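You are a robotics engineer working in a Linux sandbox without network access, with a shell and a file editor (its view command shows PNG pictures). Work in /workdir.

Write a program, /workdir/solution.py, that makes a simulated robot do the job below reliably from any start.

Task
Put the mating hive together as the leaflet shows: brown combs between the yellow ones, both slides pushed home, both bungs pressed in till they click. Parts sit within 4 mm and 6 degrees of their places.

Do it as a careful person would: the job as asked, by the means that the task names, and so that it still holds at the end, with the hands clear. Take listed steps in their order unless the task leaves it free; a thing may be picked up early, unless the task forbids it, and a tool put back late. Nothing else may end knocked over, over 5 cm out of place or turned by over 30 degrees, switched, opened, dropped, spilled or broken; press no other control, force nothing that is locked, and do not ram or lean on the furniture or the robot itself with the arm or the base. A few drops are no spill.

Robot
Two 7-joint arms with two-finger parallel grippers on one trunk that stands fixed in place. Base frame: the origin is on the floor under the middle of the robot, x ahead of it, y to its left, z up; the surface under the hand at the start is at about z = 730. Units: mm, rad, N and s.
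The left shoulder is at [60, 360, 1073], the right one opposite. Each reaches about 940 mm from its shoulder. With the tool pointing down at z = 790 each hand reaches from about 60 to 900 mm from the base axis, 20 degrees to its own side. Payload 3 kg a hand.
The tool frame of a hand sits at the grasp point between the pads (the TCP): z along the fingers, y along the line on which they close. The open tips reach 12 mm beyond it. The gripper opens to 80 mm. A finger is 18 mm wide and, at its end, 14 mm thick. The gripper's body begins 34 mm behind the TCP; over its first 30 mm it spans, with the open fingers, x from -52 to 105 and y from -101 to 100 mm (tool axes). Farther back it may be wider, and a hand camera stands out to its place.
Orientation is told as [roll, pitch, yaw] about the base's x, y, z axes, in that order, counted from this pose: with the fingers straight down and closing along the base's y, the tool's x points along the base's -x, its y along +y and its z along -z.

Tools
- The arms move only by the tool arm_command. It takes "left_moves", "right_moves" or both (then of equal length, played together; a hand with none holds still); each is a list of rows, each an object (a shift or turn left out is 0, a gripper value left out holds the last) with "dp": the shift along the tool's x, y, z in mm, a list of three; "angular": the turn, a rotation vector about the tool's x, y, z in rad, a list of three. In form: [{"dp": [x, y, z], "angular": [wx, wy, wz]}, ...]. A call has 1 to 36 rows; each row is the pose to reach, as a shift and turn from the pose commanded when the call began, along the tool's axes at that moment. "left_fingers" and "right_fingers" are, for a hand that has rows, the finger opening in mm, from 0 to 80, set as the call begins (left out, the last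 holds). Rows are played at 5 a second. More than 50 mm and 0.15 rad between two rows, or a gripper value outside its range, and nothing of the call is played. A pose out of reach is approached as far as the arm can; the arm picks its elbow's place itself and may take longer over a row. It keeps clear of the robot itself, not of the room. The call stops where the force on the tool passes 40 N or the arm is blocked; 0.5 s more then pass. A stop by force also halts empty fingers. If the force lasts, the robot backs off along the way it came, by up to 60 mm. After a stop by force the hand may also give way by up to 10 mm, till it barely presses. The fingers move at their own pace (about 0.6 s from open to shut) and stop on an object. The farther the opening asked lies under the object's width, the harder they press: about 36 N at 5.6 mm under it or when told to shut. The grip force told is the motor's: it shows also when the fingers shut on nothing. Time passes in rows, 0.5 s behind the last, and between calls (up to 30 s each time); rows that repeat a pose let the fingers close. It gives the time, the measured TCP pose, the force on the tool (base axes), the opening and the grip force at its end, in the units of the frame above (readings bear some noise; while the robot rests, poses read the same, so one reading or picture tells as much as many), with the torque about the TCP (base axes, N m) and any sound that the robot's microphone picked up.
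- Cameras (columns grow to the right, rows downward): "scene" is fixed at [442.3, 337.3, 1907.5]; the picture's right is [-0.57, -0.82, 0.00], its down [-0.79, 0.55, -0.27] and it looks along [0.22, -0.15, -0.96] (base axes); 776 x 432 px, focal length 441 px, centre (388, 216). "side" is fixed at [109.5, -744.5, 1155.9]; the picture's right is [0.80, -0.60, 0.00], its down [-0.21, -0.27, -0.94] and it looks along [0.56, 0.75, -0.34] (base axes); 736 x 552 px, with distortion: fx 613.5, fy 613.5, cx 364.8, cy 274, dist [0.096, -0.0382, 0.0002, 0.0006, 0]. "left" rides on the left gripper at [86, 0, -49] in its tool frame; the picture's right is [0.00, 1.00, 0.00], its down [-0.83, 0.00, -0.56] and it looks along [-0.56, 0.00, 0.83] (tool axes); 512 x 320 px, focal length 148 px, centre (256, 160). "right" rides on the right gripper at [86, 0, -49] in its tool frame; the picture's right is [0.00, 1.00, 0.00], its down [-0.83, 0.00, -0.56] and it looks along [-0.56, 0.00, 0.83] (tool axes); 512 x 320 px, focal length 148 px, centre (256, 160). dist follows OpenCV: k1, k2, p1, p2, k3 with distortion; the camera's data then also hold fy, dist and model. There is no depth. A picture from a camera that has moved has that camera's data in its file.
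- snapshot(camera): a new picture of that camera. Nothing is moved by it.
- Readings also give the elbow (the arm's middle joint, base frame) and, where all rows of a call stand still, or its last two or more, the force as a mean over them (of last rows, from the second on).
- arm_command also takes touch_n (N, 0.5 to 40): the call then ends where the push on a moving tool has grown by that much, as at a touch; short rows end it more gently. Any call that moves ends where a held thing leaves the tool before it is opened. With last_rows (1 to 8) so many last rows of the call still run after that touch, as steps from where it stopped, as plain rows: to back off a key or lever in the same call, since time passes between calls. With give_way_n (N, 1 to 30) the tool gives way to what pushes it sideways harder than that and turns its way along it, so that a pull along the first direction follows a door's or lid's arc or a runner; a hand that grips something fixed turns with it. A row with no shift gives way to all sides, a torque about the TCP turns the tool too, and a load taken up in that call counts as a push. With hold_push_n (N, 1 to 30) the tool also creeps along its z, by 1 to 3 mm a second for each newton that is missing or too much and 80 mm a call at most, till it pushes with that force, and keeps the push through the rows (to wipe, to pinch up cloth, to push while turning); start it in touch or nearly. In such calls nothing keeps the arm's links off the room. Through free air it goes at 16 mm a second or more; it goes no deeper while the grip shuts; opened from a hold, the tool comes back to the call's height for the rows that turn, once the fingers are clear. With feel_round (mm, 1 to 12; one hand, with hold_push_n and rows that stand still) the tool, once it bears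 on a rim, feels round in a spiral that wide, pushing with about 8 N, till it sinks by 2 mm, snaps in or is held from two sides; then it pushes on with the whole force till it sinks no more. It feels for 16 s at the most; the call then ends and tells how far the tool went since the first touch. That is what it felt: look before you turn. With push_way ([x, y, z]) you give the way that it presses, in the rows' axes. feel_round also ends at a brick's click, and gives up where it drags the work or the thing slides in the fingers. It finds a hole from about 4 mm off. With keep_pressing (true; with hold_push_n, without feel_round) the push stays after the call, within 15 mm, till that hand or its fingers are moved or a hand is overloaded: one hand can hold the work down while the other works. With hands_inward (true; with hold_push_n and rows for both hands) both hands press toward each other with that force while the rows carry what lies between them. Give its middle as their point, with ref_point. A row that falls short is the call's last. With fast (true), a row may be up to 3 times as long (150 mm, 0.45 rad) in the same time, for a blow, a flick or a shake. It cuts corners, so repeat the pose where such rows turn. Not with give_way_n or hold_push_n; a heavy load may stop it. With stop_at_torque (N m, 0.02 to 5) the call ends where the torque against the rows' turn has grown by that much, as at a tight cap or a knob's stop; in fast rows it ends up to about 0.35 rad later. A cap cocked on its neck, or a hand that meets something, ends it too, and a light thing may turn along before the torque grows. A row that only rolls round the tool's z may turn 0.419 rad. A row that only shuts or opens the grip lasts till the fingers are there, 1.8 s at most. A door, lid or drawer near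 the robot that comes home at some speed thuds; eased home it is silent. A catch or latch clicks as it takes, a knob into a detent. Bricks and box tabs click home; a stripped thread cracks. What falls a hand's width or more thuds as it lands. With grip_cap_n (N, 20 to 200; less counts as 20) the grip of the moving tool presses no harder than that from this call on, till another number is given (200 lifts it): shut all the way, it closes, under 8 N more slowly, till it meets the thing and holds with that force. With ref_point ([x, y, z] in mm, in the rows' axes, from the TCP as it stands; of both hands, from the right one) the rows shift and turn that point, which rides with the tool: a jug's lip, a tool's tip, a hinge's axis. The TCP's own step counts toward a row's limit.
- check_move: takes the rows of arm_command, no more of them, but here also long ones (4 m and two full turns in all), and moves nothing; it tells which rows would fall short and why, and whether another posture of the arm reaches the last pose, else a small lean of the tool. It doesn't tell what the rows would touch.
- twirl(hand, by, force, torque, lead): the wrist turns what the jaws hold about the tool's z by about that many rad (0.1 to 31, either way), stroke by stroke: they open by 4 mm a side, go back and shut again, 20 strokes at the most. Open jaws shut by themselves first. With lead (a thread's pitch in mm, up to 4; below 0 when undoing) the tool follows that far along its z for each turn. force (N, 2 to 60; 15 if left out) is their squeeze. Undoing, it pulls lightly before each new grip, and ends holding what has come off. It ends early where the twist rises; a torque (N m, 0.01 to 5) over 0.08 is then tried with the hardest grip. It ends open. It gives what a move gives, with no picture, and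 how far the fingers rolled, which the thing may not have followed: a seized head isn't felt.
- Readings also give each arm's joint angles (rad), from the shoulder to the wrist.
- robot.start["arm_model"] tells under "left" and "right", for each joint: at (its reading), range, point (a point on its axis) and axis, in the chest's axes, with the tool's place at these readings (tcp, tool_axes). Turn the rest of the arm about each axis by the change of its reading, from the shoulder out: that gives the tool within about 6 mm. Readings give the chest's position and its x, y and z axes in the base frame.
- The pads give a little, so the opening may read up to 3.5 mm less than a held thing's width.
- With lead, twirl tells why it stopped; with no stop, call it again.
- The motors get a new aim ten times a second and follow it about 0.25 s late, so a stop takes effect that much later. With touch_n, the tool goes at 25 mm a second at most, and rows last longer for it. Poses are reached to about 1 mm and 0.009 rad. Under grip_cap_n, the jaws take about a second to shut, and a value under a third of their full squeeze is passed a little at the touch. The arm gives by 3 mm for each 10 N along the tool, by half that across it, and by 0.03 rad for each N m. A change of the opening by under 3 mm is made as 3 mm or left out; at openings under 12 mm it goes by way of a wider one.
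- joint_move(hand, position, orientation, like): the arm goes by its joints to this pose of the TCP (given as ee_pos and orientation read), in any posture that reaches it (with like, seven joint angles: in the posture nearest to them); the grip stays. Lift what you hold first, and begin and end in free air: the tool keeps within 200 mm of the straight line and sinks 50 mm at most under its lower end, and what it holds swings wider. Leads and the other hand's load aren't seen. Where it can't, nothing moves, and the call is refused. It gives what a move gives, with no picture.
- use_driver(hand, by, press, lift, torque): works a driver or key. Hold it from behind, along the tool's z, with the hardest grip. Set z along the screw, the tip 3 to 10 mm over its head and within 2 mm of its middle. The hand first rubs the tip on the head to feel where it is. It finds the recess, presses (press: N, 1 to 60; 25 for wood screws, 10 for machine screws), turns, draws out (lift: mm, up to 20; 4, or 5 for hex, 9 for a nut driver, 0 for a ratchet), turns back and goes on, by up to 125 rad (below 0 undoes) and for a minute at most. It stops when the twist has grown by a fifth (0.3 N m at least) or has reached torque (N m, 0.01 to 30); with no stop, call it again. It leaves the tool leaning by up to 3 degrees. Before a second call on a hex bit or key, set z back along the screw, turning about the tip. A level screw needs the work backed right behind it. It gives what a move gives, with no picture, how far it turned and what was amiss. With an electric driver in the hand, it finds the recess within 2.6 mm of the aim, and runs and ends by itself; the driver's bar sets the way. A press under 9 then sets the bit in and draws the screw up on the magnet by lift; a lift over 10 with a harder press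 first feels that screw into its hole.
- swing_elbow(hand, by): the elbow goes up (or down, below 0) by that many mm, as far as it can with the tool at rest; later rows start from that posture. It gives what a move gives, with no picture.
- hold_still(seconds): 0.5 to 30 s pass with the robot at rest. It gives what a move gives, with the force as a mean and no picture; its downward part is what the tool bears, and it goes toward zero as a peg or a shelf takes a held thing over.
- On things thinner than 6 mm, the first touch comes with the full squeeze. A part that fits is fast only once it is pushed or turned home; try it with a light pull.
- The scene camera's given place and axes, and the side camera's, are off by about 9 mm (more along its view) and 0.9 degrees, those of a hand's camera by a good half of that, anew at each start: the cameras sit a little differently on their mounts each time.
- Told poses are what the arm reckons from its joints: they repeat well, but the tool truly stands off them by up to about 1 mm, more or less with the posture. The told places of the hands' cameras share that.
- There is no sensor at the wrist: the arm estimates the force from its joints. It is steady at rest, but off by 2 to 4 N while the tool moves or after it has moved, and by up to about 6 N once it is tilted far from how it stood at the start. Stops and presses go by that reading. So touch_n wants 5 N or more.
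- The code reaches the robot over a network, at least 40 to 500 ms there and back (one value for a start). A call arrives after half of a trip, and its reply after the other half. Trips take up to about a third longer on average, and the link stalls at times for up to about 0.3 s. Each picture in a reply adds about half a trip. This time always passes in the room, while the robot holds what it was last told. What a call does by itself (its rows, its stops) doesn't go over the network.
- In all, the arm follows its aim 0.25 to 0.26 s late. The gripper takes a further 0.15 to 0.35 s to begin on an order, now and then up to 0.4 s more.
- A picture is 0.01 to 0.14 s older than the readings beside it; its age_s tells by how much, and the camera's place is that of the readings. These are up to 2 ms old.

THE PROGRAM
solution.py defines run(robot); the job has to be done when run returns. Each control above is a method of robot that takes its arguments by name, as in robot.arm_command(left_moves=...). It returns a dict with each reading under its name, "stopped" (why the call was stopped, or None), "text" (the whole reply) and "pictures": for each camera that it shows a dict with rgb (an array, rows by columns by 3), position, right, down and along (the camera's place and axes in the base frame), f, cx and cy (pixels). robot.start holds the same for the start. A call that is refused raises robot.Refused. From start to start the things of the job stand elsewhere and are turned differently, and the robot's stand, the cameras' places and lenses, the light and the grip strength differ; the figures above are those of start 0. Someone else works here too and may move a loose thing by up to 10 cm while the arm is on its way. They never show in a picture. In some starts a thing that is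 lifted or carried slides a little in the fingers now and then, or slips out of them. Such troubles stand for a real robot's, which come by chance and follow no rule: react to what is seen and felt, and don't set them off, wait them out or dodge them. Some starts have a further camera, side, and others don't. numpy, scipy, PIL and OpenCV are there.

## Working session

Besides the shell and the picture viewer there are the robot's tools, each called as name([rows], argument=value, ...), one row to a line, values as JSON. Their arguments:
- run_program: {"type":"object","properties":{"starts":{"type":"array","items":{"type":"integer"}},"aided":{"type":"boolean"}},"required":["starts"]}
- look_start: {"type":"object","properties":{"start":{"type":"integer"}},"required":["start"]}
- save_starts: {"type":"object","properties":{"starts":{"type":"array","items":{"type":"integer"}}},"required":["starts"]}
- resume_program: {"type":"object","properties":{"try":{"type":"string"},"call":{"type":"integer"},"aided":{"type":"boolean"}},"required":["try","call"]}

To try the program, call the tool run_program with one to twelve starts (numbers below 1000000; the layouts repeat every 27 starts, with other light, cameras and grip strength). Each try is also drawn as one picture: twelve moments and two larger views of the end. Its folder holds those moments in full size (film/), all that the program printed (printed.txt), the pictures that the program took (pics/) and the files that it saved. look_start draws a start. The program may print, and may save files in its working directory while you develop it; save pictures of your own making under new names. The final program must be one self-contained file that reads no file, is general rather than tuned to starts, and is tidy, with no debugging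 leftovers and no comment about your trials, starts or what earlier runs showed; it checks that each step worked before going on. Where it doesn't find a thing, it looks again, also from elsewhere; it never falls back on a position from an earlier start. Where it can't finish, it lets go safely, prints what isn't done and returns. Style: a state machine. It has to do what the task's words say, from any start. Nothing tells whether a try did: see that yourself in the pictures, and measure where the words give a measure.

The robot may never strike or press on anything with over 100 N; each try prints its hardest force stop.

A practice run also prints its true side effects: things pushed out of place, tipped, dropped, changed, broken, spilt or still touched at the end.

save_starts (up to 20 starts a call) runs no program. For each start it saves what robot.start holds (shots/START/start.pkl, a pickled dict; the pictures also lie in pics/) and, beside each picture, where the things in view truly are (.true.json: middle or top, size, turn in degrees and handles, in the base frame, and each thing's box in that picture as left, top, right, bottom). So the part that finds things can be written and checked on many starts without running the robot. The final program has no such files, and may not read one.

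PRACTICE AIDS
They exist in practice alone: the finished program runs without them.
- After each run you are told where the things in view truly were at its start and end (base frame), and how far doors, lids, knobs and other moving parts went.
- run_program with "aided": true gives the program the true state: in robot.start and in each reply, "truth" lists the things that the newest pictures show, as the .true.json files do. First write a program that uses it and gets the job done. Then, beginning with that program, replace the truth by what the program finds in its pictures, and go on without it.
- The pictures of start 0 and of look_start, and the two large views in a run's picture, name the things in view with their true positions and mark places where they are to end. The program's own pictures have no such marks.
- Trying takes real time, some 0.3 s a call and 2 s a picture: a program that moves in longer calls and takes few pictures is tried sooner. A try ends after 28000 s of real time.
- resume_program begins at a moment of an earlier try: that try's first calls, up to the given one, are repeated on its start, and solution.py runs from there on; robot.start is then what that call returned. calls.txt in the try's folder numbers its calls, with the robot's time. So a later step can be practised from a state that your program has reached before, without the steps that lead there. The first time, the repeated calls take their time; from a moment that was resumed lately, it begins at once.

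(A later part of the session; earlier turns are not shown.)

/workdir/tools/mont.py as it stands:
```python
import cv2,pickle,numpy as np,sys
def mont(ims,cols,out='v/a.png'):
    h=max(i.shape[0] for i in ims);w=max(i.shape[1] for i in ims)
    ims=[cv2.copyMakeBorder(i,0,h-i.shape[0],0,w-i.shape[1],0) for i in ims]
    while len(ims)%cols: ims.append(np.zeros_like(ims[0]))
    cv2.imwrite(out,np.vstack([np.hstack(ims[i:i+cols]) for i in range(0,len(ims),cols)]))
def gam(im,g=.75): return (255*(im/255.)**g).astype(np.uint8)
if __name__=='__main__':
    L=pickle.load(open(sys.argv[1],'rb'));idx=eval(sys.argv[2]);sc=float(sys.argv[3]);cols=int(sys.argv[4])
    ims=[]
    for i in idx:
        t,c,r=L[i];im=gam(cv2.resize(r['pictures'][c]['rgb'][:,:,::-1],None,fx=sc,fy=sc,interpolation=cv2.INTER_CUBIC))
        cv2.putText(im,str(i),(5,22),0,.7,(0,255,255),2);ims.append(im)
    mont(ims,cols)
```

```bash
cd /workdir && cat src/g_bench.py src/b_model.py
```

```text
# ----------------------------------------------------------------- the bench

# How a part may have slid or swung between the pads, in the tool's frame.
SLIPS = [shift(x, 0, z) @ turn("y", angle) for x in range(-10, 11, 5) for z in range(-2, 17, 6) for angle in range(-16, 17, 8)]


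class Lost(Exception):
    """A thing isn't where it was thought to be."""

    def __init__(self, thing):
        super().__init__(f"the {thing.kind} isn't where it was")
        self.thing = thing


def jolts(pose):
    """Shifts by which a thing at that pose may have been knocked aside."""
    ways = [apply(turn("z", yaw_of(pose) + angle), [1, 0, 0]) for angle in (0, 90, 180, 270)]
    return [shift(*way * distance) for way in ways for distance in (8, 16)]


def in_fingers(thing):
    """The prior for a held thing: it can slide and turn only in the plane of the pads."""
    return stiffness(thing.pose, (3, 0.8, 3), (1, 3, 0.8))


def untouched(thing):
    """The prior for a thing that has hardly moved, so that a poor view can't undo a good one."""
    return stiffness(thing.pose, (0.4, 0.4, 0.05), (0.03, 0.03, 0.2))


def gripped(pose, grip):
    """The pose in the tool's frame that a thing at that pose takes when the jaws shut on it."""
    slack = untwist(pose @ grip.pose) * [1, 0, 1, 0, 1, 0]
    return twist(slack) @ inverse(grip.pose)


class Bench:
    """What is known of the things on the bench."""

    def __init__(self):
        self.things = []

    def all(self, kind):
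        return [thing for thing in self.things if thing.kind == kind]

    @property
    def standing(self):
        return [thing for thing in self.things if not thing.hand]

    @property
    def held(self):
        return next((thing for thing in self.things if thing.hand and not thing.host), None)

    def relocate(self, thing, pose):
        """Puts a thing at that pose; what it carries goes along."""
        moved = pose @ inverse(thing.pose)
        for member in family(thing, self.things):
            member.pose = moved @ member.pose

    def hand_over(self, thing, pose, hand=None, host=None):
        """Notes that a thing, with what it carries, is now at that pose in a hand, or on a host or the bench."""
        self.relocate(thing, pose)
        thing.host, thing.rests = host, False
        for member in family(thing, self.things):
            member.hand = hand

    def _fit(self, thing, views, spans, starts, prior, favour=0.0):
        """Takes the best of the fits from these starting poses; the first one is favoured by that much."""
        results = []
        for start in starts:
            self.relocate(thing, start)
            fit({thing: prior(thing)}, views, self.things, spans)
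            results.append((thing.match + thing.weakest + favour * (not results), thing.match, thing.weakest, thing.pose))
            thing.pose = start
        _, thing.match, thing.weakest, pose = max(results, key=lambda result: result[0])
        self.relocate(thing, pose)

    def measure(self, thing, views, spans=(6, 3, 2), guesses=(), favour=0.0):
        """Corrects the pose of a standing thing from these views; raises Lost if they don't show it."""
        before = thing.pose
        if thing.rests and lean_of(before) < 5:
            before = on_table(*before[:2, 3], yaw_of(before))
        self._fit(thing, views, spans, [before, *guesses], loose, favour)
        if thing.weakest < 0.5 and (not thing.host or thing.kind == "crown"):
            starts = [thing.pose] + [jolt @ thing.pose for jolt in jolts(thing.pose)]
            self._fit(thing, views, spans, starts, loose, 0.12 * bool(thing.host))
        plausible = thing.match > 0.45 and (thing.seen > 200 or max(apart(before, thing.pose)) < 2.5)
        least = (0.27 if thing.host else 0.33 if plausible else 0.39) - 0.07 * thing.false_alarms
        if thing.weakest < least or thing.match < 0.25 < thing.seen / 40:
            self.relocate(thing, before)
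            raise Lost(thing)
        moved = np.linalg.norm(thing.middle - apply(before, thing.shape.middle))
        far_off = thing.grain > 3.2 and not thing.host
        if thing.seen < 15 or far_off and moved < 3 * thing.grain:
            self.relocate(thing, before)  # Too little of it shows, or too far off, to tell this from the camera's own error.
        elif thing.rests:
            self._has_stayed(thing, views, before, untouched, 0.22 if far_off else 0.1)

    def _has_stayed(self, thing, views, before, prior, margin):
        """Gives up a new fit for one close to the pose before, unless the new one is by that margin better."""
        pose, match, weakest = thing.pose, thing.match, thing.weakest
        self._fit(thing, views, (2,), [before], prior)
        if (match - thing.match) / 2 + weakest - thing.weakest < margin:
            return True
        self.relocate(thing, pose)
        thing.match, thing.weakest = match, weakest
        return False

    def measure_held(self, thing, views, margin):
        """Corrects the pose of a thing between the fingers, if another one fits by that margin better."""
        before = thing.pose
        self._fit(thing, views, (5, 3, 2), [before], in_fingers)
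        if thing.match < 0.6 or thing.weakest < 0.42:
            first, score = thing.pose, thing.match + thing.weakest
            self._fit(thing, views, (4, 2), [slip @ before for slip in SLIPS], in_fingers)
            if thing.match + thing.weakest < score + 0.1:
                self._fit(thing, views, (2,), [first], in_fingers)
        if margin and self._has_stayed(thing, views, before, lambda _: stiffness(before, 0.5, 0.5), margin):
            self.relocate(thing, before)

    def locate(self, thing, views, spans=(6, 3, 2), place=None):
        """Measures a thing after what it stands on, trying it also all along the last of its way into that place."""
        if thing.host:
            self.locate(thing.host, views, spans)
        guesses = [place.at(place.outward * out) for out in (0, 5, 10, 15)] if place else []
        if place and thing.kind in FRAMES:  # One that is in line with its notches has dropped into them.
            thing.pose, guesses[0] = guesses[0], thing.pose
        if thing.kind == "gate" and not thing.host:  # From afar, its tab may have been overlooked.
            flipped = (thing.pose @ about([0, 0, 37], turn(axis, 180)) for axis in ("x" if thing.rests else "xyz"))
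            guesses = [pose for pose in flipped if apply(pose, thing.shape.corners)[:, 2].min() > TABLE - 5]
        # A small part's height shows poorly from above, so it takes a clearly better fit to overrule the expected one.
        favour = 0.25 * bool(place and thing.kind not in ("floor", "crown"))
        self.measure(thing, views, (3, 2) if thing.host else spans, guesses, favour)

    @staticmethod
    def _upright(thing, finder, radius, places):
        """The best candidate for a lost thing: in one of these places, or standing within that radius of where it was."""
        likely = [Thing(thing.kind, thing.pose, thing.rests, thing.host)] + [
            Thing(thing.kind, place.at(), not place.host and stands_on_bench(place.pose), place.host) for place in places]
        found = finder.best(likely, (5, 3, 2))
        if found and found.weakest > 0.5:
            return found
        return max(found, finder.find(thing.kind, np.r_[thing.middle[:2], radius]), key=credit)

    def _adopt(self, thing, found):
        flips = FLIPS if thing.kind in ("rack", "block", "crown") else FLIPS[:1]
        thing.false_alarms = thing.false_alarms + 1 if np.linalg.norm(found.middle - thing.middle) < 4 else 0
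        self.relocate(thing, min((found.pose @ flip for flip in flips), key=lambda pose: apart(pose, thing.pose)[1]))
        thing.rests, thing.host, thing.match, thing.weakest = found.rests, found.host, found.match, found.weakest

    def find_again(self, thing, views, radius, least, places=()):
        """Searches these views for a thing that may have been moved; gives whether it is found."""
        found = self._upright(thing, Finder(views, without(self.standing, *family(thing, self.things))), radius, places)
        if found and found.weakest >= least:
            self._adopt(thing, found)
        return bool(found and found.weakest >= least)

    def find_fallen(self, thing, views, radius, places):
        """Puts a part that may have fallen over where it most likely lies; gives whether that is certain."""
        finder = Finder(views, without(self.standing, *family(thing, self.things)))
        upright = self._upright(thing, finder, radius, places)
        seeds = [place.at() for place in places] + ([upright.pose] if upright else [])
        found = Hunt(thing.kind, views, finder.known).find(thing.pose, radius, seeds)
        certain = found.match + found.weakest > 1.12 and found.paint > (0.3 if thing.kind == "bung" else 0.6)
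        sideways = thing.kind == "grid" and certain and lean_of(found.pose) > 45
        if upright and upright.match + upright.weakest > found.match + found.weakest - 0.1 and not sideways:
            same_spot = np.linalg.norm((upright.middle - found.middle) * [1, 1, 0.6]) < 15
            if same_spot or not certain and upright.host and thing.kind != "bung":
                found, certain = upright, certain or upright.weakest > 0.5
        self._adopt(thing, found)
        return certain

# -------------------------------------------------------------------- models

# Each paint against the bench, in logarithms: brightness, red less green, blue less green; then their spreads.
PAINTS = {"table": ((-0.03, -0.02, -0.03), (0.32, 0.07, 0.10)), "blue": ((0.30, -0.59, 0.50), (0.50, 0.10, 0.10)),
          "red": ((-0.05, 0.42, 0.14), (0.40, 0.16, 0.12)), "green": ((-0.15, -0.62, 0.00), (0.40, 0.20, 0.13)),
          "white": ((0.70, -0.34, 0.31), (0.35, 0.07, 0.08)), "wood": ((0.60, -0.16, -0.02), (0.22, 0.07, 0.09)),
          "brown": ((-0.20, 0.02, 0.03), (0.50, 0.08, 0.14)), "cork": ((0.15, -0.04, -0.03), (0.20, 0.06, 0.08)),
          "pine": ((0.40, -0.07, 0.00), (0.25, 0.04, 0.07)), "dark": ((-1.00, 0.00, -0.15), (0.50, 0.20, 0.25)),
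          "wax": ((-0.45, 0.11, -0.08), (0.45, 0.055, 0.22)), "yellow": ((0.00, -0.14, -0.62), (0.60, 0.08, 0.25))}
COLOURS = list(PAINTS) + ["metal", "any", "robot"]
ROBOT = COLOURS.index("robot")
TO_PAINT = np.array([[1 / 3, 1, 0], [1 / 3, -1, -1], [1 / 3, 0, 1]])
TINTS = np.array([mean for mean, _ in PAINTS.values()] + [[np.nan] * 3] * 3) @ np.linalg.inv(TO_PAINT)
TINTS[[COLOURS.index("brown"), COLOURS.index("cork")]] = np.nan  # Brighter or darker than what is round them, by the light.

# The body's x runs from the entrance to the feeder; the floor slide goes in from its -y side.
NOTCHES = [-103.5 + 35 * k for k in range(5)]
FRAMES = ("comb", "foundation")
PARTS = ("floor", "gate", "grid", "feeder", *FRAMES, "crown", "bung", "roof")
GROOVE = 61.5
HOLES = (-80.0, 80.0)
RACK_SLOTS = [shift(x, 0, 18) for x in (-80, -40, 0, 40, 80)]
BLOCK_SLOTS = [shift(x, 0, 6) for x in (-25, 25)]


def make_shapes():
    teeth = [(-122, NOTCHES[0] - 9.2)] + [(x + 9.2, x + 25.8) for x in NOTCHES[:-1]] + [(NOTCHES[-1] + 9.2, 54)]
    pegs = [(-97.5, -89.3), (89.3, 97.5)] + [(x + 9.3, x + 30.7) for x in (-80, -40, 0, 40)]
    solids = {
        "body": [box("wood", (-136, 136), (-69, 69), (0, 8)), box("wood", (-171.5, -136), (-49.7, 49.7), (0, 16.5)),
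                 box("any", (-122, 122), (-55, 55), (13, 17)), box("dark", (-100, 100), (-69.03, -68), (8, 12.8)),
                 box("dark", (-136.03, -135), (-23, 23), (16.5, 30))]
        + mirrored(0, box("blue", (122, 136), (-69, 69), (8, 125)))
        + mirrored(1, box("blue", (-122, 122), (55, 69), (8, 111)), box("blue", (-122, 122), (62, 69), (111, 125)),
                   box("metal", (-145, -142), (25, 36), (16.5, 69.5)), box("metal", (-142, -136), (31, 36), (16.5, 69.5)),
                   box("wood", (GROOVE - 6, GROOVE - 3), (49, 55), (17, 110)),
                   box("wood", (GROOVE + 3, GROOVE + 6), (49, 55), (17, 110)),
                   *[box("metal", x, (55.6, 62), (111, 117)) for x in teeth]),
        "floor": [prism("white", 2, (0, 3.5), [(-98.4, 0), (98.4, 0), (98.4, 121.5), (92, 127.5), (-92, 127.5), (-98.4, 121.5)]),
                  box("wood", (-105.5, 105.5), (-7.3, 0), (0.6, 15)), box("wood", (-11.3, 11.3), (-30.7, -7.3), (0.6, 19.3))],
        "gate": [box("red", (-2, 2), (-29.8, 29.8), (0, 74)), box("red", (-23.6, -2), (-7.6, 7.6), (57, 74))],
        "grid": [box("green", (-1.9, 1.9), (-54, 54), (0, 104))],
        "feeder": [box("white", (-21.1, 21.1), (-4, 4), (80, 98.4)), box("any", (-20, 20), (-48, 48), (0, 3))]
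        + mirrored(0, box("white", (21.1, 23.1), (-49.1, 49.1), (1.5, 98.4)))
        + mirrored(1, prism("white", 2, (1.5, 98.4), [(-23.1, 49.1), (23.1, 49.1), (21.1, 51.1), (-21.1, 51.1)])),
        "comb": [box("brown", (-8, 8), (-61, 61), (82, 92)), box("brown", (-7.4, 7.4), (-50, 50), (0, 82))],
        "foundation": [box("wood", (-8, 8), (-61, 61), (82, 92)), box("wood", (-7.4, 7.4), (-50, 50), (0, 82))],
        "crown": [box("wood", (-136.3, 136.3), (-69, 69), (1, 7)), box("wood", (-27, 27), (-7.3, 7.3), (7, 26)),
                  box("any", (-110, 110), (-45, 45), (0, 1))] + [disc("dark", x, 0, 13, (2, 7.03)) for x in HOLES],
        "bung": [disc("cork", 0, 0, 16.8, (7.7, 22.4)), disc("cork", 0, 0, 11.5, (0, 7.7))],
        "roof": [box("wood", (-152, 152), (-8.8, 8.8), (66, 89.3)),
                 prism("blue", 0, (-146, 146), [(-78, 0), (78, 0), (78, 34), (0, 66.5), (-78, 34)])]
        + mirrored(1, prism("red", 0, (-153, 153), [(0, 72), (88.7, 34), (88.7, 30.4), (0, 68.4)])),
        "block": [box("pine", (-44.8, 44.8), (-64.4, 64.4), (1.2, 6)), box("pine", (-22.2, 22.2), (-64.4, 64.4), (6, 25.7)),
                  box("any", (-35, 35), (-55, 55), (0, 1.2))] + mirrored(0, box("pine", (27.8, 44.8), (-64.4, 64.4), (6, 25.7))),
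        "rack": [box("pine", (-99.6, 99.6), (-69, 69), (1.8, 6)), box("any", (-90, 90), (-60, 60), (0, 1.8))]
        + mirrored(1, box("pine", (-99.6, 99.6), (55.3, 69), (6, 100)), box("pine", (-99.6, 99.6), (63, 69), (100, 106.5)),
                   *[box("pine", x, (55.6, 62), (100, 106)) for x in pegs]),
        "leaflet": [prism("white", 0, (-210, 210), [(0, 2), (125.5, 271), (128, 270), (2.5, 1)])],
    }
    return {kind: Shape(parts) for kind, parts in solids.items()}


SHAPES = make_shapes()
FINGER = Shape([prism("robot", 0, (-9.5, 9.5), [(0, 12), (13, 12), (0, -9), (15, -9)]),
                prism("robot", 0, (-11, 11), [(3, -9), (15, -9), (12, -34), (28, -34)])], 4)
PALM = Shape([prism("robot", 1, (-102, 102), [(-20, -34), (20, -34), (31, -75), (-31, -75), (31, -100), (-31, -100)])], 6)
WRIST = Shape([disc("robot", 0, 0, 50, (-290, -95), 10), box("robot", (-52, -20), (-20, 20), (-95, -45)),
               prism("robot", 1, (-16, 16), [(97, -41), (75, -55), (108, -63), (90, -79)]),
               prism("robot", 1, (-7, 7), [(78, -60), (88, -77), (25, -92), (25, -106)]),
               box("robot", (-25, 25), (-90, 90), (-148, -104))], 8)
PAD_OUTLINE = np.array([(8.75, 0, 10.3), (8.75, 9.3, 10.3), (8.75, 9.7, -5.1), (-8.75, 9.7, -5.1), (-8.75, 0, -5.1)])
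TOOL_DOWN = turn("y", 180)
CAMERA = frame([86, 0, -49], np.array([[0, 1, 0], [-0.828, 0, -0.561], [-0.561, 0, 0.828]]).T)


def hand_bodies(tool, opening, whole=True):
    """The shapes of a hand with their poses; its own camera has no view of the wrist."""
    fingers = [(FINGER, tool @ turn("z", side) @ shift(0, opening / 2, 0)) for side in (0, 180)]
    return fingers + [(PALM, tool)] + [(WRIST, tool)] * whole


class Thing:
    """A part or a fixture.  Its pose is in the base frame, or in the tool frame of the hand that holds it."""

    def __init__(self, kind, pose, rests=False, host=None):
        self.kind, self.shape, self.pose = kind, SHAPES[kind], pose
        self.rests, self.host, self.hand = rests, host, None
        self.match = self.weakest = self.seen = self.grain = self.paint = 0.0
        self.false_alarms, self.failed_grips = 0, []

    @property
    def middle(self):
        return apply(self.pose, self.shape.middle)

    @property
    def is_sure(self):
        """Whether its last fit leaves no doubt."""
        return self.match + self.weakest > 1.04
```

```bash
cd /workdir && sed -n 284,452p src/f_plan.py
```

```text
        shares = () if place.settled is place.pose else (0.2, 0.4, 0.6)
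        falling = [Thing(self.thing.kind, between(place.pose, place.settled, share)) for share in shares]
        if self.thing.kind == "gate" and place.host and place.host.kind == "body" and (grip.pose @ CAMERA)[0, 3] > 0:
            return False  # The wall would hide the gate from the hand's camera.
        return (shaft_clear(hand, end @ grip.pose, letting_go(self.thing, grip, place), self.others + self.copies(end) + falling)
                and all(hand_clear(hand, place.at(offset) @ grip.pose, grip.width, self.others) for offset in place.way))

    def way_free(self, place):
        """Whether the thing itself has room on its way in."""
        hive = place.host and (place.host.host or place.host)
        strangers = without(self.others, *family(hive, self.others)) if hive else self.others
        return all(shape_clear(member.shape, member.pose, strangers, 3 if place.host else 14)
                   for offset in place.way for member in self.copies(place.at(offset)))

    def beginnings(self):
        """The hands and grips that can take the thing from where it is."""
        return (option for option in self.holds if self.can_take(*option[1:], self.pose))

    def endings(self, places):
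        """The hands and grips that can put the thing in one of these places."""
        found, options = set(), [(*option, place) for place in filter(self.way_free, places) for option in self.puts(place)]
        for cost, hand, grip, place in sorted(options, key=lambda option: option[0]):
            if (hand, grip) not in found and self.can_put(hand, grip, place):
                found.add((hand, grip))
                yield cost, hand, grip

    def direct(self, places):
        """The easiest transfer with one grip to any of these places, or None."""
        can_take = lru_cache(None)(partial(self.can_take, pose=self.pose))
        options = [(cost + winding(hand, self.pose @ grip.pose, place.at() @ grip.pose) / 300, hand, grip, place)
                   for place in places if self.way_free(place) for cost, hand, grip in self.puts(place, self.holds)]
        for _, hand, grip, place in sorted(options, key=lambda option: option[0]):
            if can_take(hand, grip) and self.can_put(hand, grip, place):
                return Transfer(self.thing, hand, grip, place)
        return None

    def spots(self):
        """Groups of places in which the thing could be set down, the handiest first."""
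        rests = [resting(self.thing.kind, attitude) for attitude in self.attitudes]
        if self.thing.kind == "grid":
            return ([Place(block, slot @ flip @ rest, *SLOT_WAYS["block"]) for rest in rests for flip in FLIPS]
                    for block in self.others if block.kind == "block" for slot in BLOCK_SLOTS)
        spots = sorted(itertools.product(range(590, 760, 30), range(-320, 321, 40)),
                       key=lambda spot: np.hypot(3 * (spot[0] - 600), spot[1]))
        rests = [turn("z", yaw) @ rest for rest in rests for yaw in range(0, 360, 30)]
        return ([Place(None, on_table(x, y, 0) @ rest) for rest in rests
                 if x + apply(rest, self.thing.shape.corners)[:, 0].min() > self.edge + 30] for x, y in spots[:60])

    def arrivals(self, place):
        """A place of rest, and if there is one, the place from which the thing tips into it."""
        if not self.tip or place.pose[2, 0] > 0.5:
            return [place]
        tip, corners = turn("y", self.tip), self.thing.shape.corners
        pivot = corners[apply(place.pose @ tip, corners)[:, 2].argmin()]
        return [place, Place(None, place.pose @ about(pivot, tip), settled=place.pose)]

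    def rests(self, places, beginnings=None):
        """Free places, in reach of one of these beginnings, from which one grip takes the thing to one of these places."""
        endings = list(self.endings(places[:24]))
        for group in self.spots() if endings else ():
            rated = []
            for place in group:
                in_reach = beginnings is None or any(self.puts(arrival, beginnings) for arrival in self.arrivals(place))
                if in_reach and (place.host or self.way_free(place)):
                    options = self.takes(place.at(), endings)[:12]
                    costs = (cost for cost, *option in options if self.can_take(*option, place.at()))
                    rated.append((next(costs, np.inf), place))
            yield from (place for cost, place in sorted(rated, key=lambda pair: pair[0]) if cost < 1.8)

    def relay(self, places):
        """A transfer to a place from which the thing can be taken on, or None."""
        beginnings = list(self.beginnings())
        rests = itertools.islice(self.rests(places, beginnings), 60 if beginnings else 0)
        for place in itertools.chain.from_iterable(map(self.arrivals, rests)):
            for _, hand, grip in self.puts(place, beginnings)[:6]:
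                if self.can_put(hand, grip, place):
                    return Transfer(self.thing, hand, grip, place)
        return None

    def push(self, place):
        """The easiest way to push the thing home in that place, or None."""
        seat = place.host.pose @ shift(*place.pose[:3, 3])
        start = shift(*(max(place.miss(self.thing.pose)[0], 0) + 9) * place.host.pose[:3, :3] @ place.outward) @ seat
        rated = [(cost + effort(hand, seat @ poke, above(start @ poke, 45)), hand, poke)
                 for hand in HANDS for poke, cost in POKES[self.thing.kind]]
        for cost, hand, poke in sorted(rated, key=lambda option: option[0]):
            if (cost < np.inf and shaft_clear(hand, start @ poke, 0, self.others + [self.thing])
                    and hand_clear(hand, seat @ poke, 0, self.others)):
                return Push(self.thing, hand, inverse(place.host.pose) @ seat @ poke)
        return None

    def find(self, places):
        """The next move that brings the thing toward one of these places, or None."""
        if self.thing.kind in DRAWS:
            return self.direct(places) or self.relay(places) or Slider(self.thing, self.things).draw_in(places)
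        return self.direct(places) or self.relay(places) or self.recover(self.pose, self.stages(places))

    def stages(self, places):
        """For a fallen thing, lists of places: from those of each, one grip takes it to those of the one before."""
        stages = [places]
        if self.thing.kind in RESCUES:
            rescuer = Planner(self.thing, self.things, True)
            stages.append([place for rest in itertools.islice(self.rests(places), 36) for place in rescuer.arrivals(rest)])
            while self.thing.kind == "grid" and len(stages) < 4:
                stages.append(list(rescuer.rests(stages[-1])))
        return stages

    def recover(self, pose, stages):
        """A transfer by one of the further grips from that pose to as early a stage as can be, or None."""
        if len(stages) < 2 or not stages[1]:
            return None
        rescuer = Planner(self.thing, self.things, True, pose)
        if self.thing.kind == "grid":
            return next(filter(None, map(rescuer.direct, stages)), None)
        return rescuer.direct(stages[1]) or rescuer.relay(stages[1])

    def slide(self, places):
        return Slider(self.thing, self.things).fetch(places)

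    def make_room(self, places, attempt):
        """A transfer that takes a loose neighbour out of the way, if that attempt then succeeds, or None."""
        things, middle = self.things, self.thing.middle
        for other in sorted(self.others, key=lambda other: np.linalg.norm(other.middle - middle))[:5]:
            built_in = other.host and other.host.kind in ("body", "crown")
            if other.kind in PARTS and not built_in:
                mover = Planner(other, things)
                move = mover.direct([place for group in mover.spots() for place in group[::2]
                                     if np.linalg.norm(place.at()[:3, 3] - middle) > 130 + other.shape.radius][:120])
                if move and attempt(Planner(self.thing, without(things, other) + mover.copies(move.place.at())), places):
                    return move
        return None


class Lanes:
    """The ways on which an outline can be slid among other things, over a grid of stands: x, y and yaw."""

    def __init__(self, here, outline, others, *axes):
        grid = np.stack(np.meshgrid(*axes, indexing="ij"), -1)
        self.here, self.nodes, self.room = here, grid.reshape(-1, 3), self._room(grid, outline, others)
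        toll = 1 + (np.maximum(24 - self.room, 0) / 6) ** 3 + np.maximum(self.nodes[:, 0] - 890, 0) / 15
        index, links = np.arange(len(self.nodes)).reshape(grid.shape[:3]), []
        for step in list(itertools.product((-1, 0, 1), repeat=3))[:13]:
            a, b = index.ravel(), np.roll(index, step, (0, 1, 2)).ravel()
            near = (abs(self.nodes[a, :2] - self.nodes[b, :2]) <= 10.1).all(1) & (abs(step[2]) < len(axes[2]))
            links.append(np.c_[a, b, np.linalg.norm(step) * (toll[a] + toll[b]) / 2][near])
        a, b, length = np.vstack(links).T
        start = np.argmin(np.hypot(*(self.nodes[:, :2] - here[:2]).T) + abs(wrap(self.nodes[:, 2] - here[2])))
        graph = csr_matrix((length, (a.astype(int), b.astype(int))), shape=(len(toll), len(toll)))
        self.cost, self.previous = dijkstra(graph, False, start, return_predecessors=True)

    @staticmethod
    def _room(grid, outline, others):
        """For each stand, the distance between the outline and the nearest other thing."""
        def cells(points):
            return np.clip((points[..., :2] - (400, -800)) / 2, 0, 799).round().astype(np.int32)

        free = np.ones((800, 800), np.uint8)
        for thing in others:
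            cv2.fillConvexPoly(free, cv2.convexHull(cells(apply(thing.pose, thing.shape.corners))), 0)
        distance = 2 * (cv2.distanceTransform(free, cv2.DIST_L2, 5) - cv2.distanceTransform(1 - free, cv2.DIST_L2, 5))
        room = np.zeros(grid.shape[:3])
        for k, yaw in enumerate(grid[0, 0, :, 2]):
            where = cells(grid[:, :, k, None, :2] + apply(turn("z", yaw), outline)[:, :2])
            room[:, :, k] = distance[where[..., 1], where[..., 0]].min(-1)
        return room.ravel()

    def trail(self, node):
        """The nodes from the start to that one."""
        nodes = [node]
```

```bash
cd /workdir && dev/lg 056_start306 130 40; echo ------; dev/lg 056_start313 350 40; cat dev/lib.py | head -80
```

```text
RELEASE [queen grid] #132 289s cpu44
     #133 291s r 4r {fingers: 24.0} [730.1, -131.4, 842.8] F[-0.3, 1.2, 1.5] op23.9  
     #134 293s r 7r  [729.6, -131.6, 887.0] F[-0.7, 0.3, -1.2] op23.9  
CHECK [queen grid] #134 293s cpu44
   see v[135, 136] body m0.70 w0.55 n675 g0.7 d[-0.  -0.1 -0. ] 0.0deg err[-0.2  0.2  0.4] yaw-90/-90 tilt0
   see v[135, 136] grid m0.64 w0.56 n105 g0.7 d[ 0.2 -0.5 -0.2] 0.4deg err[-0.8 -0.8 -0.2] yaw-90/-90 tilt0
   miss grid out 0.9 aside 0.3 deg 0.3 True
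   miss grid out 0.9 aside 0.3 deg 0.3 True
CHOOSE [queen grid] #136 293s cpu45
PLAN [feeder] #136 293s cpu45
   plan feeder right (596.7 -441.2 730.0 y-104.4 l0.0) -> (729.7 -166.0 746.9 y-90.1 l0.0) grip [ 0.  0. 92.]  tilt 8
APPROACH [feeder] #136 293s cpu45
     #137 298s r 16r {fingers: 30.0} [596.6, -441.9, 891.8] F[0.7, 1.8, -0.7] op30.0  
   see v[138, 139] feeder m0.78 w0.72 n248 g1.0 d[-0.  -0.1 -0. ] 0.0deg err[-0.3 -0.3  0.2] yaw-104/-104 tilt0
GRIP [feeder] #139 298s cpu45
     #140 300s r 6r  [596.7, -441.4, 849.5] F[-0.3, 2.0, 0.6] op30.0  
   see v[141] feeder m0.72 w0.69 n267 g0.7 d[0.2 0.3 0. ] 0.0deg err[-0.2 -0.   0.2] yaw-104/-104 tilt0
     #142 303s r 13r {touch_n: 9} [596.5, -441.5, 821.3] F[-0.2, -1.8, 1.8] op30.0  
     #143 305s r 4r {fingers: 0.0} [596.4, -441.4, 821.1] F[-0.6, -1.4, 1.8] op8.0  
CARRY [feeder] #143 305s cpu45
     #144 308s r 8r  [596.3, -441.4, 843.4] F[-0.2, 0.4, -3.1] op6.9  
     #145 310s r 21r  [629.3, -374.2, 966.5] F[-0.4, -0.2, -1.5] op0.0 [heard: thud, stopped in row 10 (right hand): the held thing left the tool; the commanded pose is now the measured one] 
feeder: the right arm stopped: stopped in row 10 (right hand): the held thing left the tool; the commanded pose is now the measured one
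RECOVER [feeder] #145 310s cpu45
   TRUE [(feeder, [735.0, -567.0, 767.0], 15.0, 78)]
     #147 312s r 4r {fingers: 0.0} [629.1, -374.4, 966.6] F[-0.5, -0.2, -1.7] op0.0  
     #148 314s r 4r {fingers: 30.0} [629.1, -374.4, 966.6] F[-0.3, -0.3, -1.4] op30.0  
SEARCH [feeder] #148 314s cpu45
   fallen v[150, 152, 154, 156] feeder (694.2 -568.8 760.4 y-107.5 l87.4) m0.71 w0.65 p0.97 err[ 1.1 -0.5 -1.3] yaw-107/78 tilt89 True
   fallen v[159, 161, 163, 165] feeder (694.0 -568.7 760.8 y-108.0 l87.3) m0.72 w0.68 p1.27 err[ 0.8 -0.3 -0.9] yaw-108/78 tilt89 True
   miss floor out -0.0 aside 0.0 deg 0.0 True
   miss gate out -0.0 aside 0.0 deg 0.0 True
   miss grid out 0.0 aside 0.0 deg 0.0 True
   found feeder (694.0 -568.7 760.8 y-108.0 l87.3) m0.72 w0.68 err[ 0.8 -0.3 -0.9] yaw-108/78 tilt89
CHOOSE [feeder] #165 378s cpu85
PLAN [feeder] #165 378s cpu85
feeder: no way to do it
RECOVER [feeder] #165 378s cpu175
   TRUE [(feeder, [742.0, -574.0, 764.0], 78.0, 89)]
     #167 411s r 8r  [794.1, -605.0, 952.0] F[0.6, -0.6, -1.5] op80.0  
------
GRIP [bung 2] #352 635s cpu73
     #353 637s r 6r  [695.1, -401.3, 780.1] F[0.3, 1.0, -0.5] op55.7  
   see v[354] bung m0.54 w0.50 n30 g0.8 d[-0.3 -0.1 -0. ] 0.0deg err[-1.5 -0.3  0.2] yaw0/-124 tilt0
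     #355 640s r 13r {touch_n: 9} [694.7, -401.4, 752.4] F[0.0, 0.8, 0.1] op55.7  
     #356 642s r 4r {fingers: 0.0} [694.7, -401.3, 752.5] F[0.1, 0.7, 0.0] op32.0  
CARRY [bung 2] #356 642s cpu73
     #357 644s r 8r  [694.6, -401.5, 774.6] F[-0.3, 0.6, -0.3] op32.0  
     #358 648s r 21r  [719.6, -212.8, 908.7] F[0.1, 0.3, -1.0] op0.0 [heard: thud, stopped in row 15 (right hand): the held thing left the tool; the commanded pose is now the measured one] 
bung 2: the right arm stopped: stopped in row 15 (right hand): the held thing left the tool; the commanded pose is now the measured one
RECOVER [bung 2] #358 648s cpu73
   TRUE [(bung, [749.0, 69.0, 866.0], 66.0, 0), (bung, [782.0, -199.0, 741.0], -117.0, 0)]
     #360 649s r 4r {fingers: 0.0} [719.5, -212.7, 908.7] F[0.2, 0.5, -1.1] op0.0  
     #361 651s r 4r {fingers: 30.0} [719.5, -212.7, 908.7] F[0.2, 0.6, -1.0] op30.1  
     #362 653s r 4r {fingers: 38.1} [719.5, -212.7, 908.7] F[0.2, 0.5, -1.0] op38.1  
     #363 655s r 8r  [719.7, -213.2, 979.2] F[0.6, 0.5, -1.0] op38.1  
SEARCH [bung 2] #363 655s cpu73
   fallen v[365, 367, 369, 371] bung (782.9 -199.9 730.0 y-0.1 l0.0) m0.69 w0.58 p0.68 err[ 0.9 -0.9  0.2] yaw0/-117 tilt0 True
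   fallen v[374, 376, 378, 380] bung (782.1 -200.2 730.0 y-0.2 l0.0) m0.65 w0.53 p0.66 err[ 0.1 -1.2  0.2] yaw0/-117 tilt0 True
   miss floor out -0.0 aside 0.0 deg 0.0 True
   miss gate out -0.0 aside 0.0 deg 0.0 True
   miss grid out -0.0 aside 0.0 deg 0.0 True
   miss feeder out -0.0 aside 0.0 deg 0.0 True
   miss comb out -0.0 aside 0.0 deg 0.0 True
   miss comb out -0.0 aside 0.0 deg 0.0 True
   miss comb out -0.0 aside 0.0 deg 0.0 True
   miss foundation out -0.0 aside 0.0 deg 0.0 True
   miss foundation out -0.0 aside 0.8 deg 0.2 True
   miss crown out 0.6 aside 1.6 deg 0.2 True
   miss bung out 0.0 aside 0.0 deg 0.2 True
   found bung (782.1 -200.2 730.0 y-0.2 l0.0) m0.65 w0.53 err[ 0.1 -1.2  0.2] yaw0/-117 tilt0
CHOOSE [bung 2] #380 708s cpu98
PLAN [bung 2] #380 708s cpu98
bung 2: no way to do it
RECOVER [bung 2] #380 708s cpu240
   TRUE [(bung, [749.0, 69.0, 866.0], 66.0, 0), (bung, [782.0, -199.0, 741.0], -117.0, 0)]
     #382 740s r 8r  [813.5, -203.1, 977.9] F[-0.1, 1.1, -0.7] op80.0  
SEARCH [bung 2] #382 740s cpu240
     #406 NOTE swing_elbow [-0.332, -0.405, 0.162, 2.553, 0.374, 0.892, -1.274] None
   see v[404, 396] roof m0.76 w0.70 n1057 g2.2 d[0.1 0.3 0. ] 0.0deg err[-0.   0.1 -0.3] yaw-49/130 tilt0
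   see v[396, 389] body m0.75 w0.65 n649 g1.5 d[ 0.1 -0.5 -0. ] 0.1deg err[-0.1 -0.4  0.5] yaw-94/-94 tilt0
import sys,pickle,time,glob,json,os
sys.path.insert(0,'/workdir/tools')
for _f in sorted(glob.glob('/workdir/src/[a-y]*.py')): exec(compile(open(_f).read(),_f,'exec'))
from mont import mont,gam
def fmt(T): return '(%.1f %.1f %.1f y%.1f l%.1f)'%(*T[:3,3],yaw_of(T),lean_of(T))
KIND={'hive body':'body','floor slide':'floor','entrance slide':'gate','queen grid':'grid','syrup feeder':'feeder','foundation frame':'foundation','comb frame':'comb','crown board':'crown','hive roof':'roof','cork bung':'bung','slotted block':'block','frame rack':'rack'}
def from_truth(L):
    out=[]
    for t in L:
        if t['name'] not in KIND: continue
        k=KIND[t['name']];R=turn('z',t['yaw'])@turn('y',-t['tilt'] if k=='gate' and t['tilt']<5 else t['tilt'] if k=='grid' else 0)
        if k=='gate' and t['tilt']>5: R=turn('z',t['yaw'])@turn('y',t['tilt']*(1 if t['tilt']>80 else -1))
        out.append(Thing(k,shift(*t['centre'])@R@shift(*-SHAPES[k].middle)))
    return out
def truth(s):
    T={}
    for f in sorted(glob.glob(f'/workdir/shots/{s%27}/pics/*.true.json')):
        for t in json.load(open(f))['things']: T[(t['name'],tuple(t['centre']))]=t
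    return from_truth(T.values())
def load_views(path,keep_mounts=False):
    L=pickle.load(open(path,'rb'));m={c:np.eye(4) for c in HANDS+('scene',)};V=[]
    for e in L:
        T=e['told'];v=View(e['camera'],dict(rgb=e['rgb'],position=T[:3,3],right=T[:3,0],down=T[:3,1],along=T[:3,2],f=e['f'],cx=e['centre'][0]+.5,cy=e['centre'][1]+.5),e['mounts'] if keep_mounts else m,e['tools'],e['openings']);v.e=e;V.append(v)
    return V
def start_views(s):
    st=pickle.load(open(f'/workdir/shots/{s}/start.pkl','rb'))
    class R: start=st
    a=Arms(R)
    return [View(c,st['pictures'][c],a.mounts,{h:a.tool(h) for h in HANDS},{h:80 for h in HANDS}) for c in('left','right','scene')]
def overlay(view,groups,sc=3,crop=None):
    im=gam(cv2.resize(np.clip(view.rgb,0,255).astype('u1')[:,:,::-1],None,fx=sc,fy=sc,interpolation=cv2.INTER_CUBIC))
    allp=[]
    for g in groups:
        if g.view is not view: continue
        px=view.project(apply(view.place(g.thing),g.points))[0];w=g.pull(.8)[1]/g.trust;allp.append(px)
        for p,a in zip(px,w): cv2.circle(im,tuple(np.round(((p+.5)*sc-.5)*16).astype(int)),12,(0,255,0) if a>.4 else (255,0,255),-1,cv2.LINE_AA,4)
    if crop and allp:
        p=np.vstack(allp);a=np.maximum(p.min(0)-crop,0)*sc;b=(p.max(0)+crop)*sc;im=im[int(a[1]):int(b[1]),int(a[0]):int(b[0])]
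    return im
def draw(view,things,sc=2,crop=None):
    G=[Edges(view,t,things,2) for t in things];return overlay(view,[g for g in G if len(g.index)],sc,crop)
def thaw(L):
    th=[Thing(k,p,r) for k,p,r,_,_ in L]
    for t,e in zip(th,L): t.host=None if e[3] is None else th[e[3]];t.hand=e[4]
    return th
def rundir(r): return glob.glob('/workdir/runs/%s*'%r)[0] if not os.path.isdir('/workdir/runs/'+r) else '/workdir/runs/'+r
def lv(r,n):
    e=pickle.load(open(rundir(r)+'/views/%d.pkl'%n,'rb'));T=e['told']
    v=View(e['camera'],dict(rgb=e['rgb'],position=T[:3,3],right=T[:3,0],down=T[:3,1],along=T[:3,2],f=e['f'],cx=e['centre'][0]+.5,cy=e['centre'][1]+.5),e['mounts'],e['tools'],e['openings']);v.e=e;v.things=thaw(e['things']);v.n=n;return v
def job_at(r,n):
    S=pickle.load(open(rundir(r)+'/state/%d.pkl'%n,'rb'));J=Job.__new__(Job);J.bench=Bench();th=J.bench.things=thaw(S['things']);J.steps=leaflet()
    for s,(i,done),c in zip(J.steps,S['steps'],S['clicked']):s.thing=None if i is None else th[i];s.done=done;s.clicked=c
    class A: reply=dict(clock=0)
    J.arms=A;J.step=J.next_step();return J
Planner.edge=511.
```

```bash
cd /workdir && dev/lg 056_start306 165 60 | cut -c1-220; echo ------; dev/lg 056_start313 380 60 | cut -c1-220; ls runs/056_start306 runs/056_start306/film
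```

```text
CHOOSE [feeder] #165 378s cpu85
PLAN [feeder] #165 378s cpu85
feeder: no way to do it
RECOVER [feeder] #165 378s cpu175
   TRUE [(feeder, [742.0, -574.0, 764.0], 78.0, 89)]
     #167 411s r 8r  [794.1, -605.0, 952.0] F[0.6, -0.6, -1.5] op80.0  
SEARCH [feeder] #167 411s cpu175
   see v[181, 170] roof m0.76 w0.69 n1133 g2.4 d[ 0.3 -0.1  0. ] 0.1deg err[-0.  -0.6 -0.4] yaw-89/-90 tilt0
   see v[172, 170] body m0.75 w0.74 n1944 g1.5 d[ 0.1 -0.2  0. ] 0.1deg err[-0.2  0.   0.5] yaw-89/-90 tilt0
   see v[170, 178] crown m0.84 w0.80 n739 g2.1 d[-0.2 -0.1 -0. ] 0.0deg err[-0.6 -0.3  0. ] yaw-89/-89 tilt0
   see v[181, 183] rack m0.69 w0.64 n1148 g1.7 d[ 0.1  0.2 -0. ] 0.1deg err[-1.1  0.4  0.3] yaw-78/-79 tilt0
   see v[170, 172] block m0.77 w0.74 n645 g2.1 d[ 0.2  1.9 -0. ] 0.3deg err[-0.9 -1.3 -0.2] yaw-95/-97 tilt0
   see v[183, 170] leaflet m0.66 w0.52 n762 g2.2 d[-0.2 -1.2  1. ] 0.2deg 
   see v[181, 172] feeder m0.71 w0.67 n675 g2.0 d[-1.   0.7  1.1] 0.7deg err[-0.2  0.4  0.3] yaw-108/78 tilt89
   see v[181, 170] bung m0.70 w0.50 n1 g1.6 d[ 0. -0. -0.] 0.0deg err[-28.1 -36.6  -1.8] yaw0/-83 tilt6
   see v[172, 187] bung m0.65 w0.57 n63 g2.2 d[ 0.1 -0.1  0. ] 0.0deg err[-0.8  0.1  0.2] yaw0/-66 tilt0
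   miss floor out -0.0 aside 0.0 deg 0.0 True
   miss gate out 0.0 aside 0.0 deg 0.0 True
   miss grid out 0.0 aside 0.0 deg 0.0 True
CHOOSE [feeder] #190 456s cpu178
PLAN [feeder] #190 456s cpu178
feeder: no way to do it
RECOVER [feeder] #190 456s cpu267
   TRUE [(feeder, [742.0, -574.0, 764.0], 78.0, 89)]
CHOOSE [feeder] #191 456s cpu267
PLAN [feeder] #191 456s cpu267
feeder: no way to do it
FINISH [feeder] #191 456s cpu357
Not done: feeder
Not done: brown comb 2
Not done: brown comb 1
Not done: brown comb 3
Not done: yellow frame by the grid
Not done: yellow frame by the entrance
Not done: crown board
Not done: bung 1
Not done: bung 2
Not done: roof
------
CHOOSE [bung 2] #380 708s cpu98
PLAN [bung 2] #380 708s cpu98
bung 2: no way to do it
RECOVER [bung 2] #380 708s cpu240
   TRUE [(bung, [749.0, 69.0, 866.0], 66.0, 0), (bung, [782.0, -199.0, 741.0], -117.0, 0)]
     #382 740s r 8r  [813.5, -203.1, 977.9] F[-0.1, 1.1, -0.7] op80.0  
SEARCH [bung 2] #382 740s cpu240
     #406 NOTE swing_elbow [-0.332, -0.405, 0.162, 2.553, 0.374, 0.892, -1.274] None
   see v[404, 396] roof m0.76 w0.70 n1057 g2.2 d[0.1 0.3 0. ] 0.0deg err[-0.   0.1 -0.3] yaw-49/130 tilt0
   see v[396, 389] body m0.75 w0.65 n649 g1.5 d[ 0.1 -0.5 -0. ] 0.1deg err[-0.1 -0.4  0.5] yaw-94/-94 tilt0
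   see v[396, 398] rack m0.67 w0.65 n1189 g1.7 d[-0.  -0.1 -0. ] 0.1deg err[-0.5  0.2  0.3] yaw-89/-90 tilt0
   see v[385, 387] block m0.77 w0.73 n504 g2.2 d[ 0.2 -0.7  0. ] 0.1deg err[-0.7  0.4 -0.1] yaw-106/-107 tilt0
   see v[385, 398] leaflet m0.69 w0.51 n651 g2.2 d[-0.7 -0.3  0.9] 0.1deg 
   see v[396, 387] bung m0.66 w0.54 n53 g1.9 d[0.  0.2 0. ] 0.0deg err[ 0.1 -1.   0.2] yaw0/-117 tilt0
   miss floor out -0.0 aside 0.0 deg 0.0 True
   miss gate out -0.0 aside 0.0 deg 0.0 True
   miss grid out -0.0 aside 0.0 deg 0.0 True
   miss feeder out -0.0 aside 0.0 deg 0.0 True
   miss comb out -0.0 aside 0.0 deg 0.0 True
   miss comb out -0.0 aside 0.0 deg 0.0 True
   miss comb out -0.0 aside 0.0 deg 0.0 True
   miss foundation out -0.0 aside 0.0 deg 0.0 True
   miss foundation out -0.0 aside 0.8 deg 0.2 True
   miss crown out 0.6 aside 1.6 deg 0.2 True
   miss bung out -0.0 aside 0.0 deg 0.2 True
CHOOSE [bung 2] #406 787s cpu241
PLAN [bung 2] #406 787s cpu241
bung 2: no way to do it
RECOVER [bung 2] #406 787s cpu376
   TRUE [(bung, [749.0, 69.0, 866.0], 66.0, 0), (bung, [782.0, -199.0, 741.0], -117.0, 0)]
CHOOSE [bung 2] #407 787s cpu376
PLAN [bung 2] #407 787s cpu376
bung 2: no way to do it
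FINISH [bung 2] #407 787s cpu503
Not done: bung 2
Not done: roof
runs/056_start306:
calls.txt
film
film.png
log.txt
pics
printed.txt
solution.py
state
views

runs/056_start306/film:
00_0s.png
01_20s.png
02_50s.png
03_103s.png
04_129s.png
05_154s.png
06_194s.png
07_231s.png
08_273s.png
09_310s.png
10_430s.png
11_486s.png
```

```bash
cd /workdir && grep -n "yellow frame by the grid" runs/056_start310/log.txt | head; grep -n "miss foundation\|see v.*foundation\|see v.*crown\|miss crown" runs/056_start310/log.txt | cut -c1-220
```

```text
307:PLAN [yellow frame by the grid] #211 425s cpu40
309:APPROACH [yellow frame by the grid] #211 425s cpu40
313:GRIP [yellow frame by the grid] #214 430s cpu41
319:CARRY [yellow frame by the grid] #218 439s cpu41
322:INSERT [yellow frame by the grid] #220 447s cpu41
333:RELEASE [yellow frame by the grid] #230 460s cpu42
336:CHECK [yellow frame by the grid] #232 464s cpu42
341:CHOOSE [yellow frame by the grid] #234 464s cpu42
312:   see v[213, 214] foundation m0.85 w0.55 n78 g0.9 d[ 1.3 -0.3 -0.4] 0.5deg err[ 1.4 -0.4 -0.4] yaw-97/-98 tilt0
316:   see v[216] foundation m0.83 w0.55 n84 g0.7 d[ 0.6 -0.1 -0.7] 0.7deg err[ 2.  -0.7 -1.1] yaw-97/-98 tilt0
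323:   see v[221, 222] foundation(held) m0.73 w0.62 n114 g0.6 d[1.1 0.  0. ] 1.6deg err[ 0.3 -0.5 -0.7] yaw-89/-90 tilt1
327:   see v[225, 226] foundation(held) m0.71 w0.54 n73 g0.5 d[-0.  0.  0.] 0.0deg err[ 0.4 -0.7 -1.4] yaw-89/-90 tilt1
330:   see v[228, 229] foundation(held) m0.76 w0.50 n62 g0.5 d[ 0. -0.  0.] 0.0deg err[ 0.6 -0.7 -1.5] yaw-89/-90 tilt1
338:   see v[233, 234] foundation m0.74 w0.45 n105 g0.8 d[-0.   1.8  0.5] 3.6deg err[-2.7 -1.  -3.5] yaw-86/-86 tilt3
339:   miss foundation out 0.5 aside 1.1 deg 3.6 True
340:   miss foundation out 0.5 aside 1.1 deg 3.6 True
347:   see v[236, 237] foundation m0.85 w0.55 n78 g0.9 d[ 1.3 -0.3 -0.5] 0.7deg err[ 1.3 -0.8 -0.5] yaw-97/-98 tilt0
351:   see v[239] foundation m0.83 w0.55 n84 g0.7 d[ 0.6 -0.1 -0.8] 0.4deg err[ 1.8 -0.8 -1.3] yaw-97/-98 tilt0
358:   see v[244, 245] foundation(held) m0.75 w0.65 n110 g0.6 d[ 0.7 -0.2 -0.5] 1.5deg err[ 0.3 -0.4 -1. ] yaw-89/-90 tilt1
362:   see v[248, 249] foundation(held) m0.79 w0.63 n71 g0.5 d[0. 0. 0.] 0.0deg err[ 0.4 -0.5 -0.7] yaw-89/-90 tilt1
365:   see v[251, 252] foundation(held) m0.80 w0.61 n63 g0.5 d[-0.  0.  0.] 0.0deg err[ 1.  -1.1 -1.1] yaw-89/-90 tilt1
373:   see v[256, 257] foundation m0.79 w0.57 n98 g0.8 d[ 0.4 -0.3 -0.2] 0.4deg err[-0.1 -0.6 -0.2] yaw-89/-90 tilt0
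374:   miss foundation out -0.2 aside 0.3 deg 0.4 True
375:   miss foundation out -0.2 aside 0.3 deg 0.4 True
381:   see v[259, 260] crown m0.76 w0.71 n337 g0.7 d[ 0.6 -0.5  0.1] 0.2deg err[ 0.8 -0.7  0.1] yaw-95/-95 tilt0
384:   see v[262] crown m0.63 w0.51 n314 g0.6 d[-0.2  0.5  0.1] 0.2deg err[ 0.6 -0.2  0.1] yaw-94/-95 tilt0
391:   see v[267, 268] crown(held) m0.70 w0.68 n290 g0.5 d[ 0.4  0.3 -1.3] 0.1deg err[-0.2 -0.9  1.3] yaw-89/-89 tilt0
395:   see v[271, 272] crown(held) m0.70 w0.65 n297 g0.5 d[ 0. -0.  0.] 0.0deg err[-0.5 -0.6  0.8] yaw-89/-89 tilt0
398:   see v[274, 275] crown(held) m0.73 w0.69 n298 g0.5 d[0. 0. 0.] 0.0deg err[-0.2 -0.2  1.7] yaw-89/-89 tilt1
406:   see v[279, 280] crown m0.75 w0.73 n376 g0.5 d[ 0.3  0.1 -0.1] 0.8deg err[-0.9 -0.1  0.8] yaw-89/-90 tilt1
407:   miss crown out 2.8 aside 1.1 deg 1.4 True
408:   miss crown out 2.8 aside 1.1 deg 1.4 True
426:   see v[291, 292] crown m0.74 w0.69 n357 g0.8 d[1.1 0.  0.7] 0.2deg err[ 0.2 -0.   1.4] yaw-89/-90 tilt1
430:   see v[295, 296] crown m0.68 w0.53 n299 g0.7 d[ 0.   0.1 -0. ] 0.2deg err[0.2 0.1 1.4] yaw-89/-90 tilt1
433:   see v[298, 299] crown m0.72 w0.54 n210 g0.8 d[-0.6  0.  -0.4] 0.9deg err[0.6 0.1 1. ] yaw-89/-90 tilt1
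444:   see v[306, 307] crown m0.76 w0.70 n242 g1.0 d[-1.  -0.3 -0.6] 0.9deg err[-0.4 -1.1  0.5] yaw-89/-89 tilt1
453:   see v[312, 313] crown m0.77 w0.70 n239 g0.9 d[-1.9  0.4  0.2] 0.2deg err[-0.3 -1.1  0.7] yaw-89/-89 tilt1
474:   see v[324, 325] crown m0.78 w0.72 n356 g0.8 d[1.1 0.8 0.8] 0.2deg err[ 0.8 -0.3  1.5] yaw-89/-89 tilt1
478:   see v[328, 329] crown m0.75 w0.71 n334 g0.7 d[-0.3 -0.  -0.1] 0.1deg err[ 0.5 -0.3  1.3] yaw-89/-89 tilt1
481:   see v[331, 332] crown m0.72 w0.68 n337 g0.7 d[ 0.9 -1.2 -0.1] 0.3deg err[ 0.4 -0.5  1.2] yaw-88/-89 tilt1
490:   see v[337, 338] crown m0.79 w0.72 n266 g1.0 d[-0.8  0.7 -1. ] 1.0deg err[-0.3  0.1  0.3] yaw-88/-89 tilt1
499:   see v[343, 344] crown m0.78 w0.65 n295 g0.8 d[ 1.  -0.3 -0.2] 0.4deg err[-0.2 -0.2  0.1] yaw-89/-89 tilt1
512:   see v[348, 349] crown m0.76 w0.72 n316 g1.1 d[-0.6 -0.9  0.1] 0.4deg err[-0.5 -0.4  0.2] yaw-89/-89 tilt1
513:   miss crown out 2.2 aside 0.7 deg 1.6 True
```

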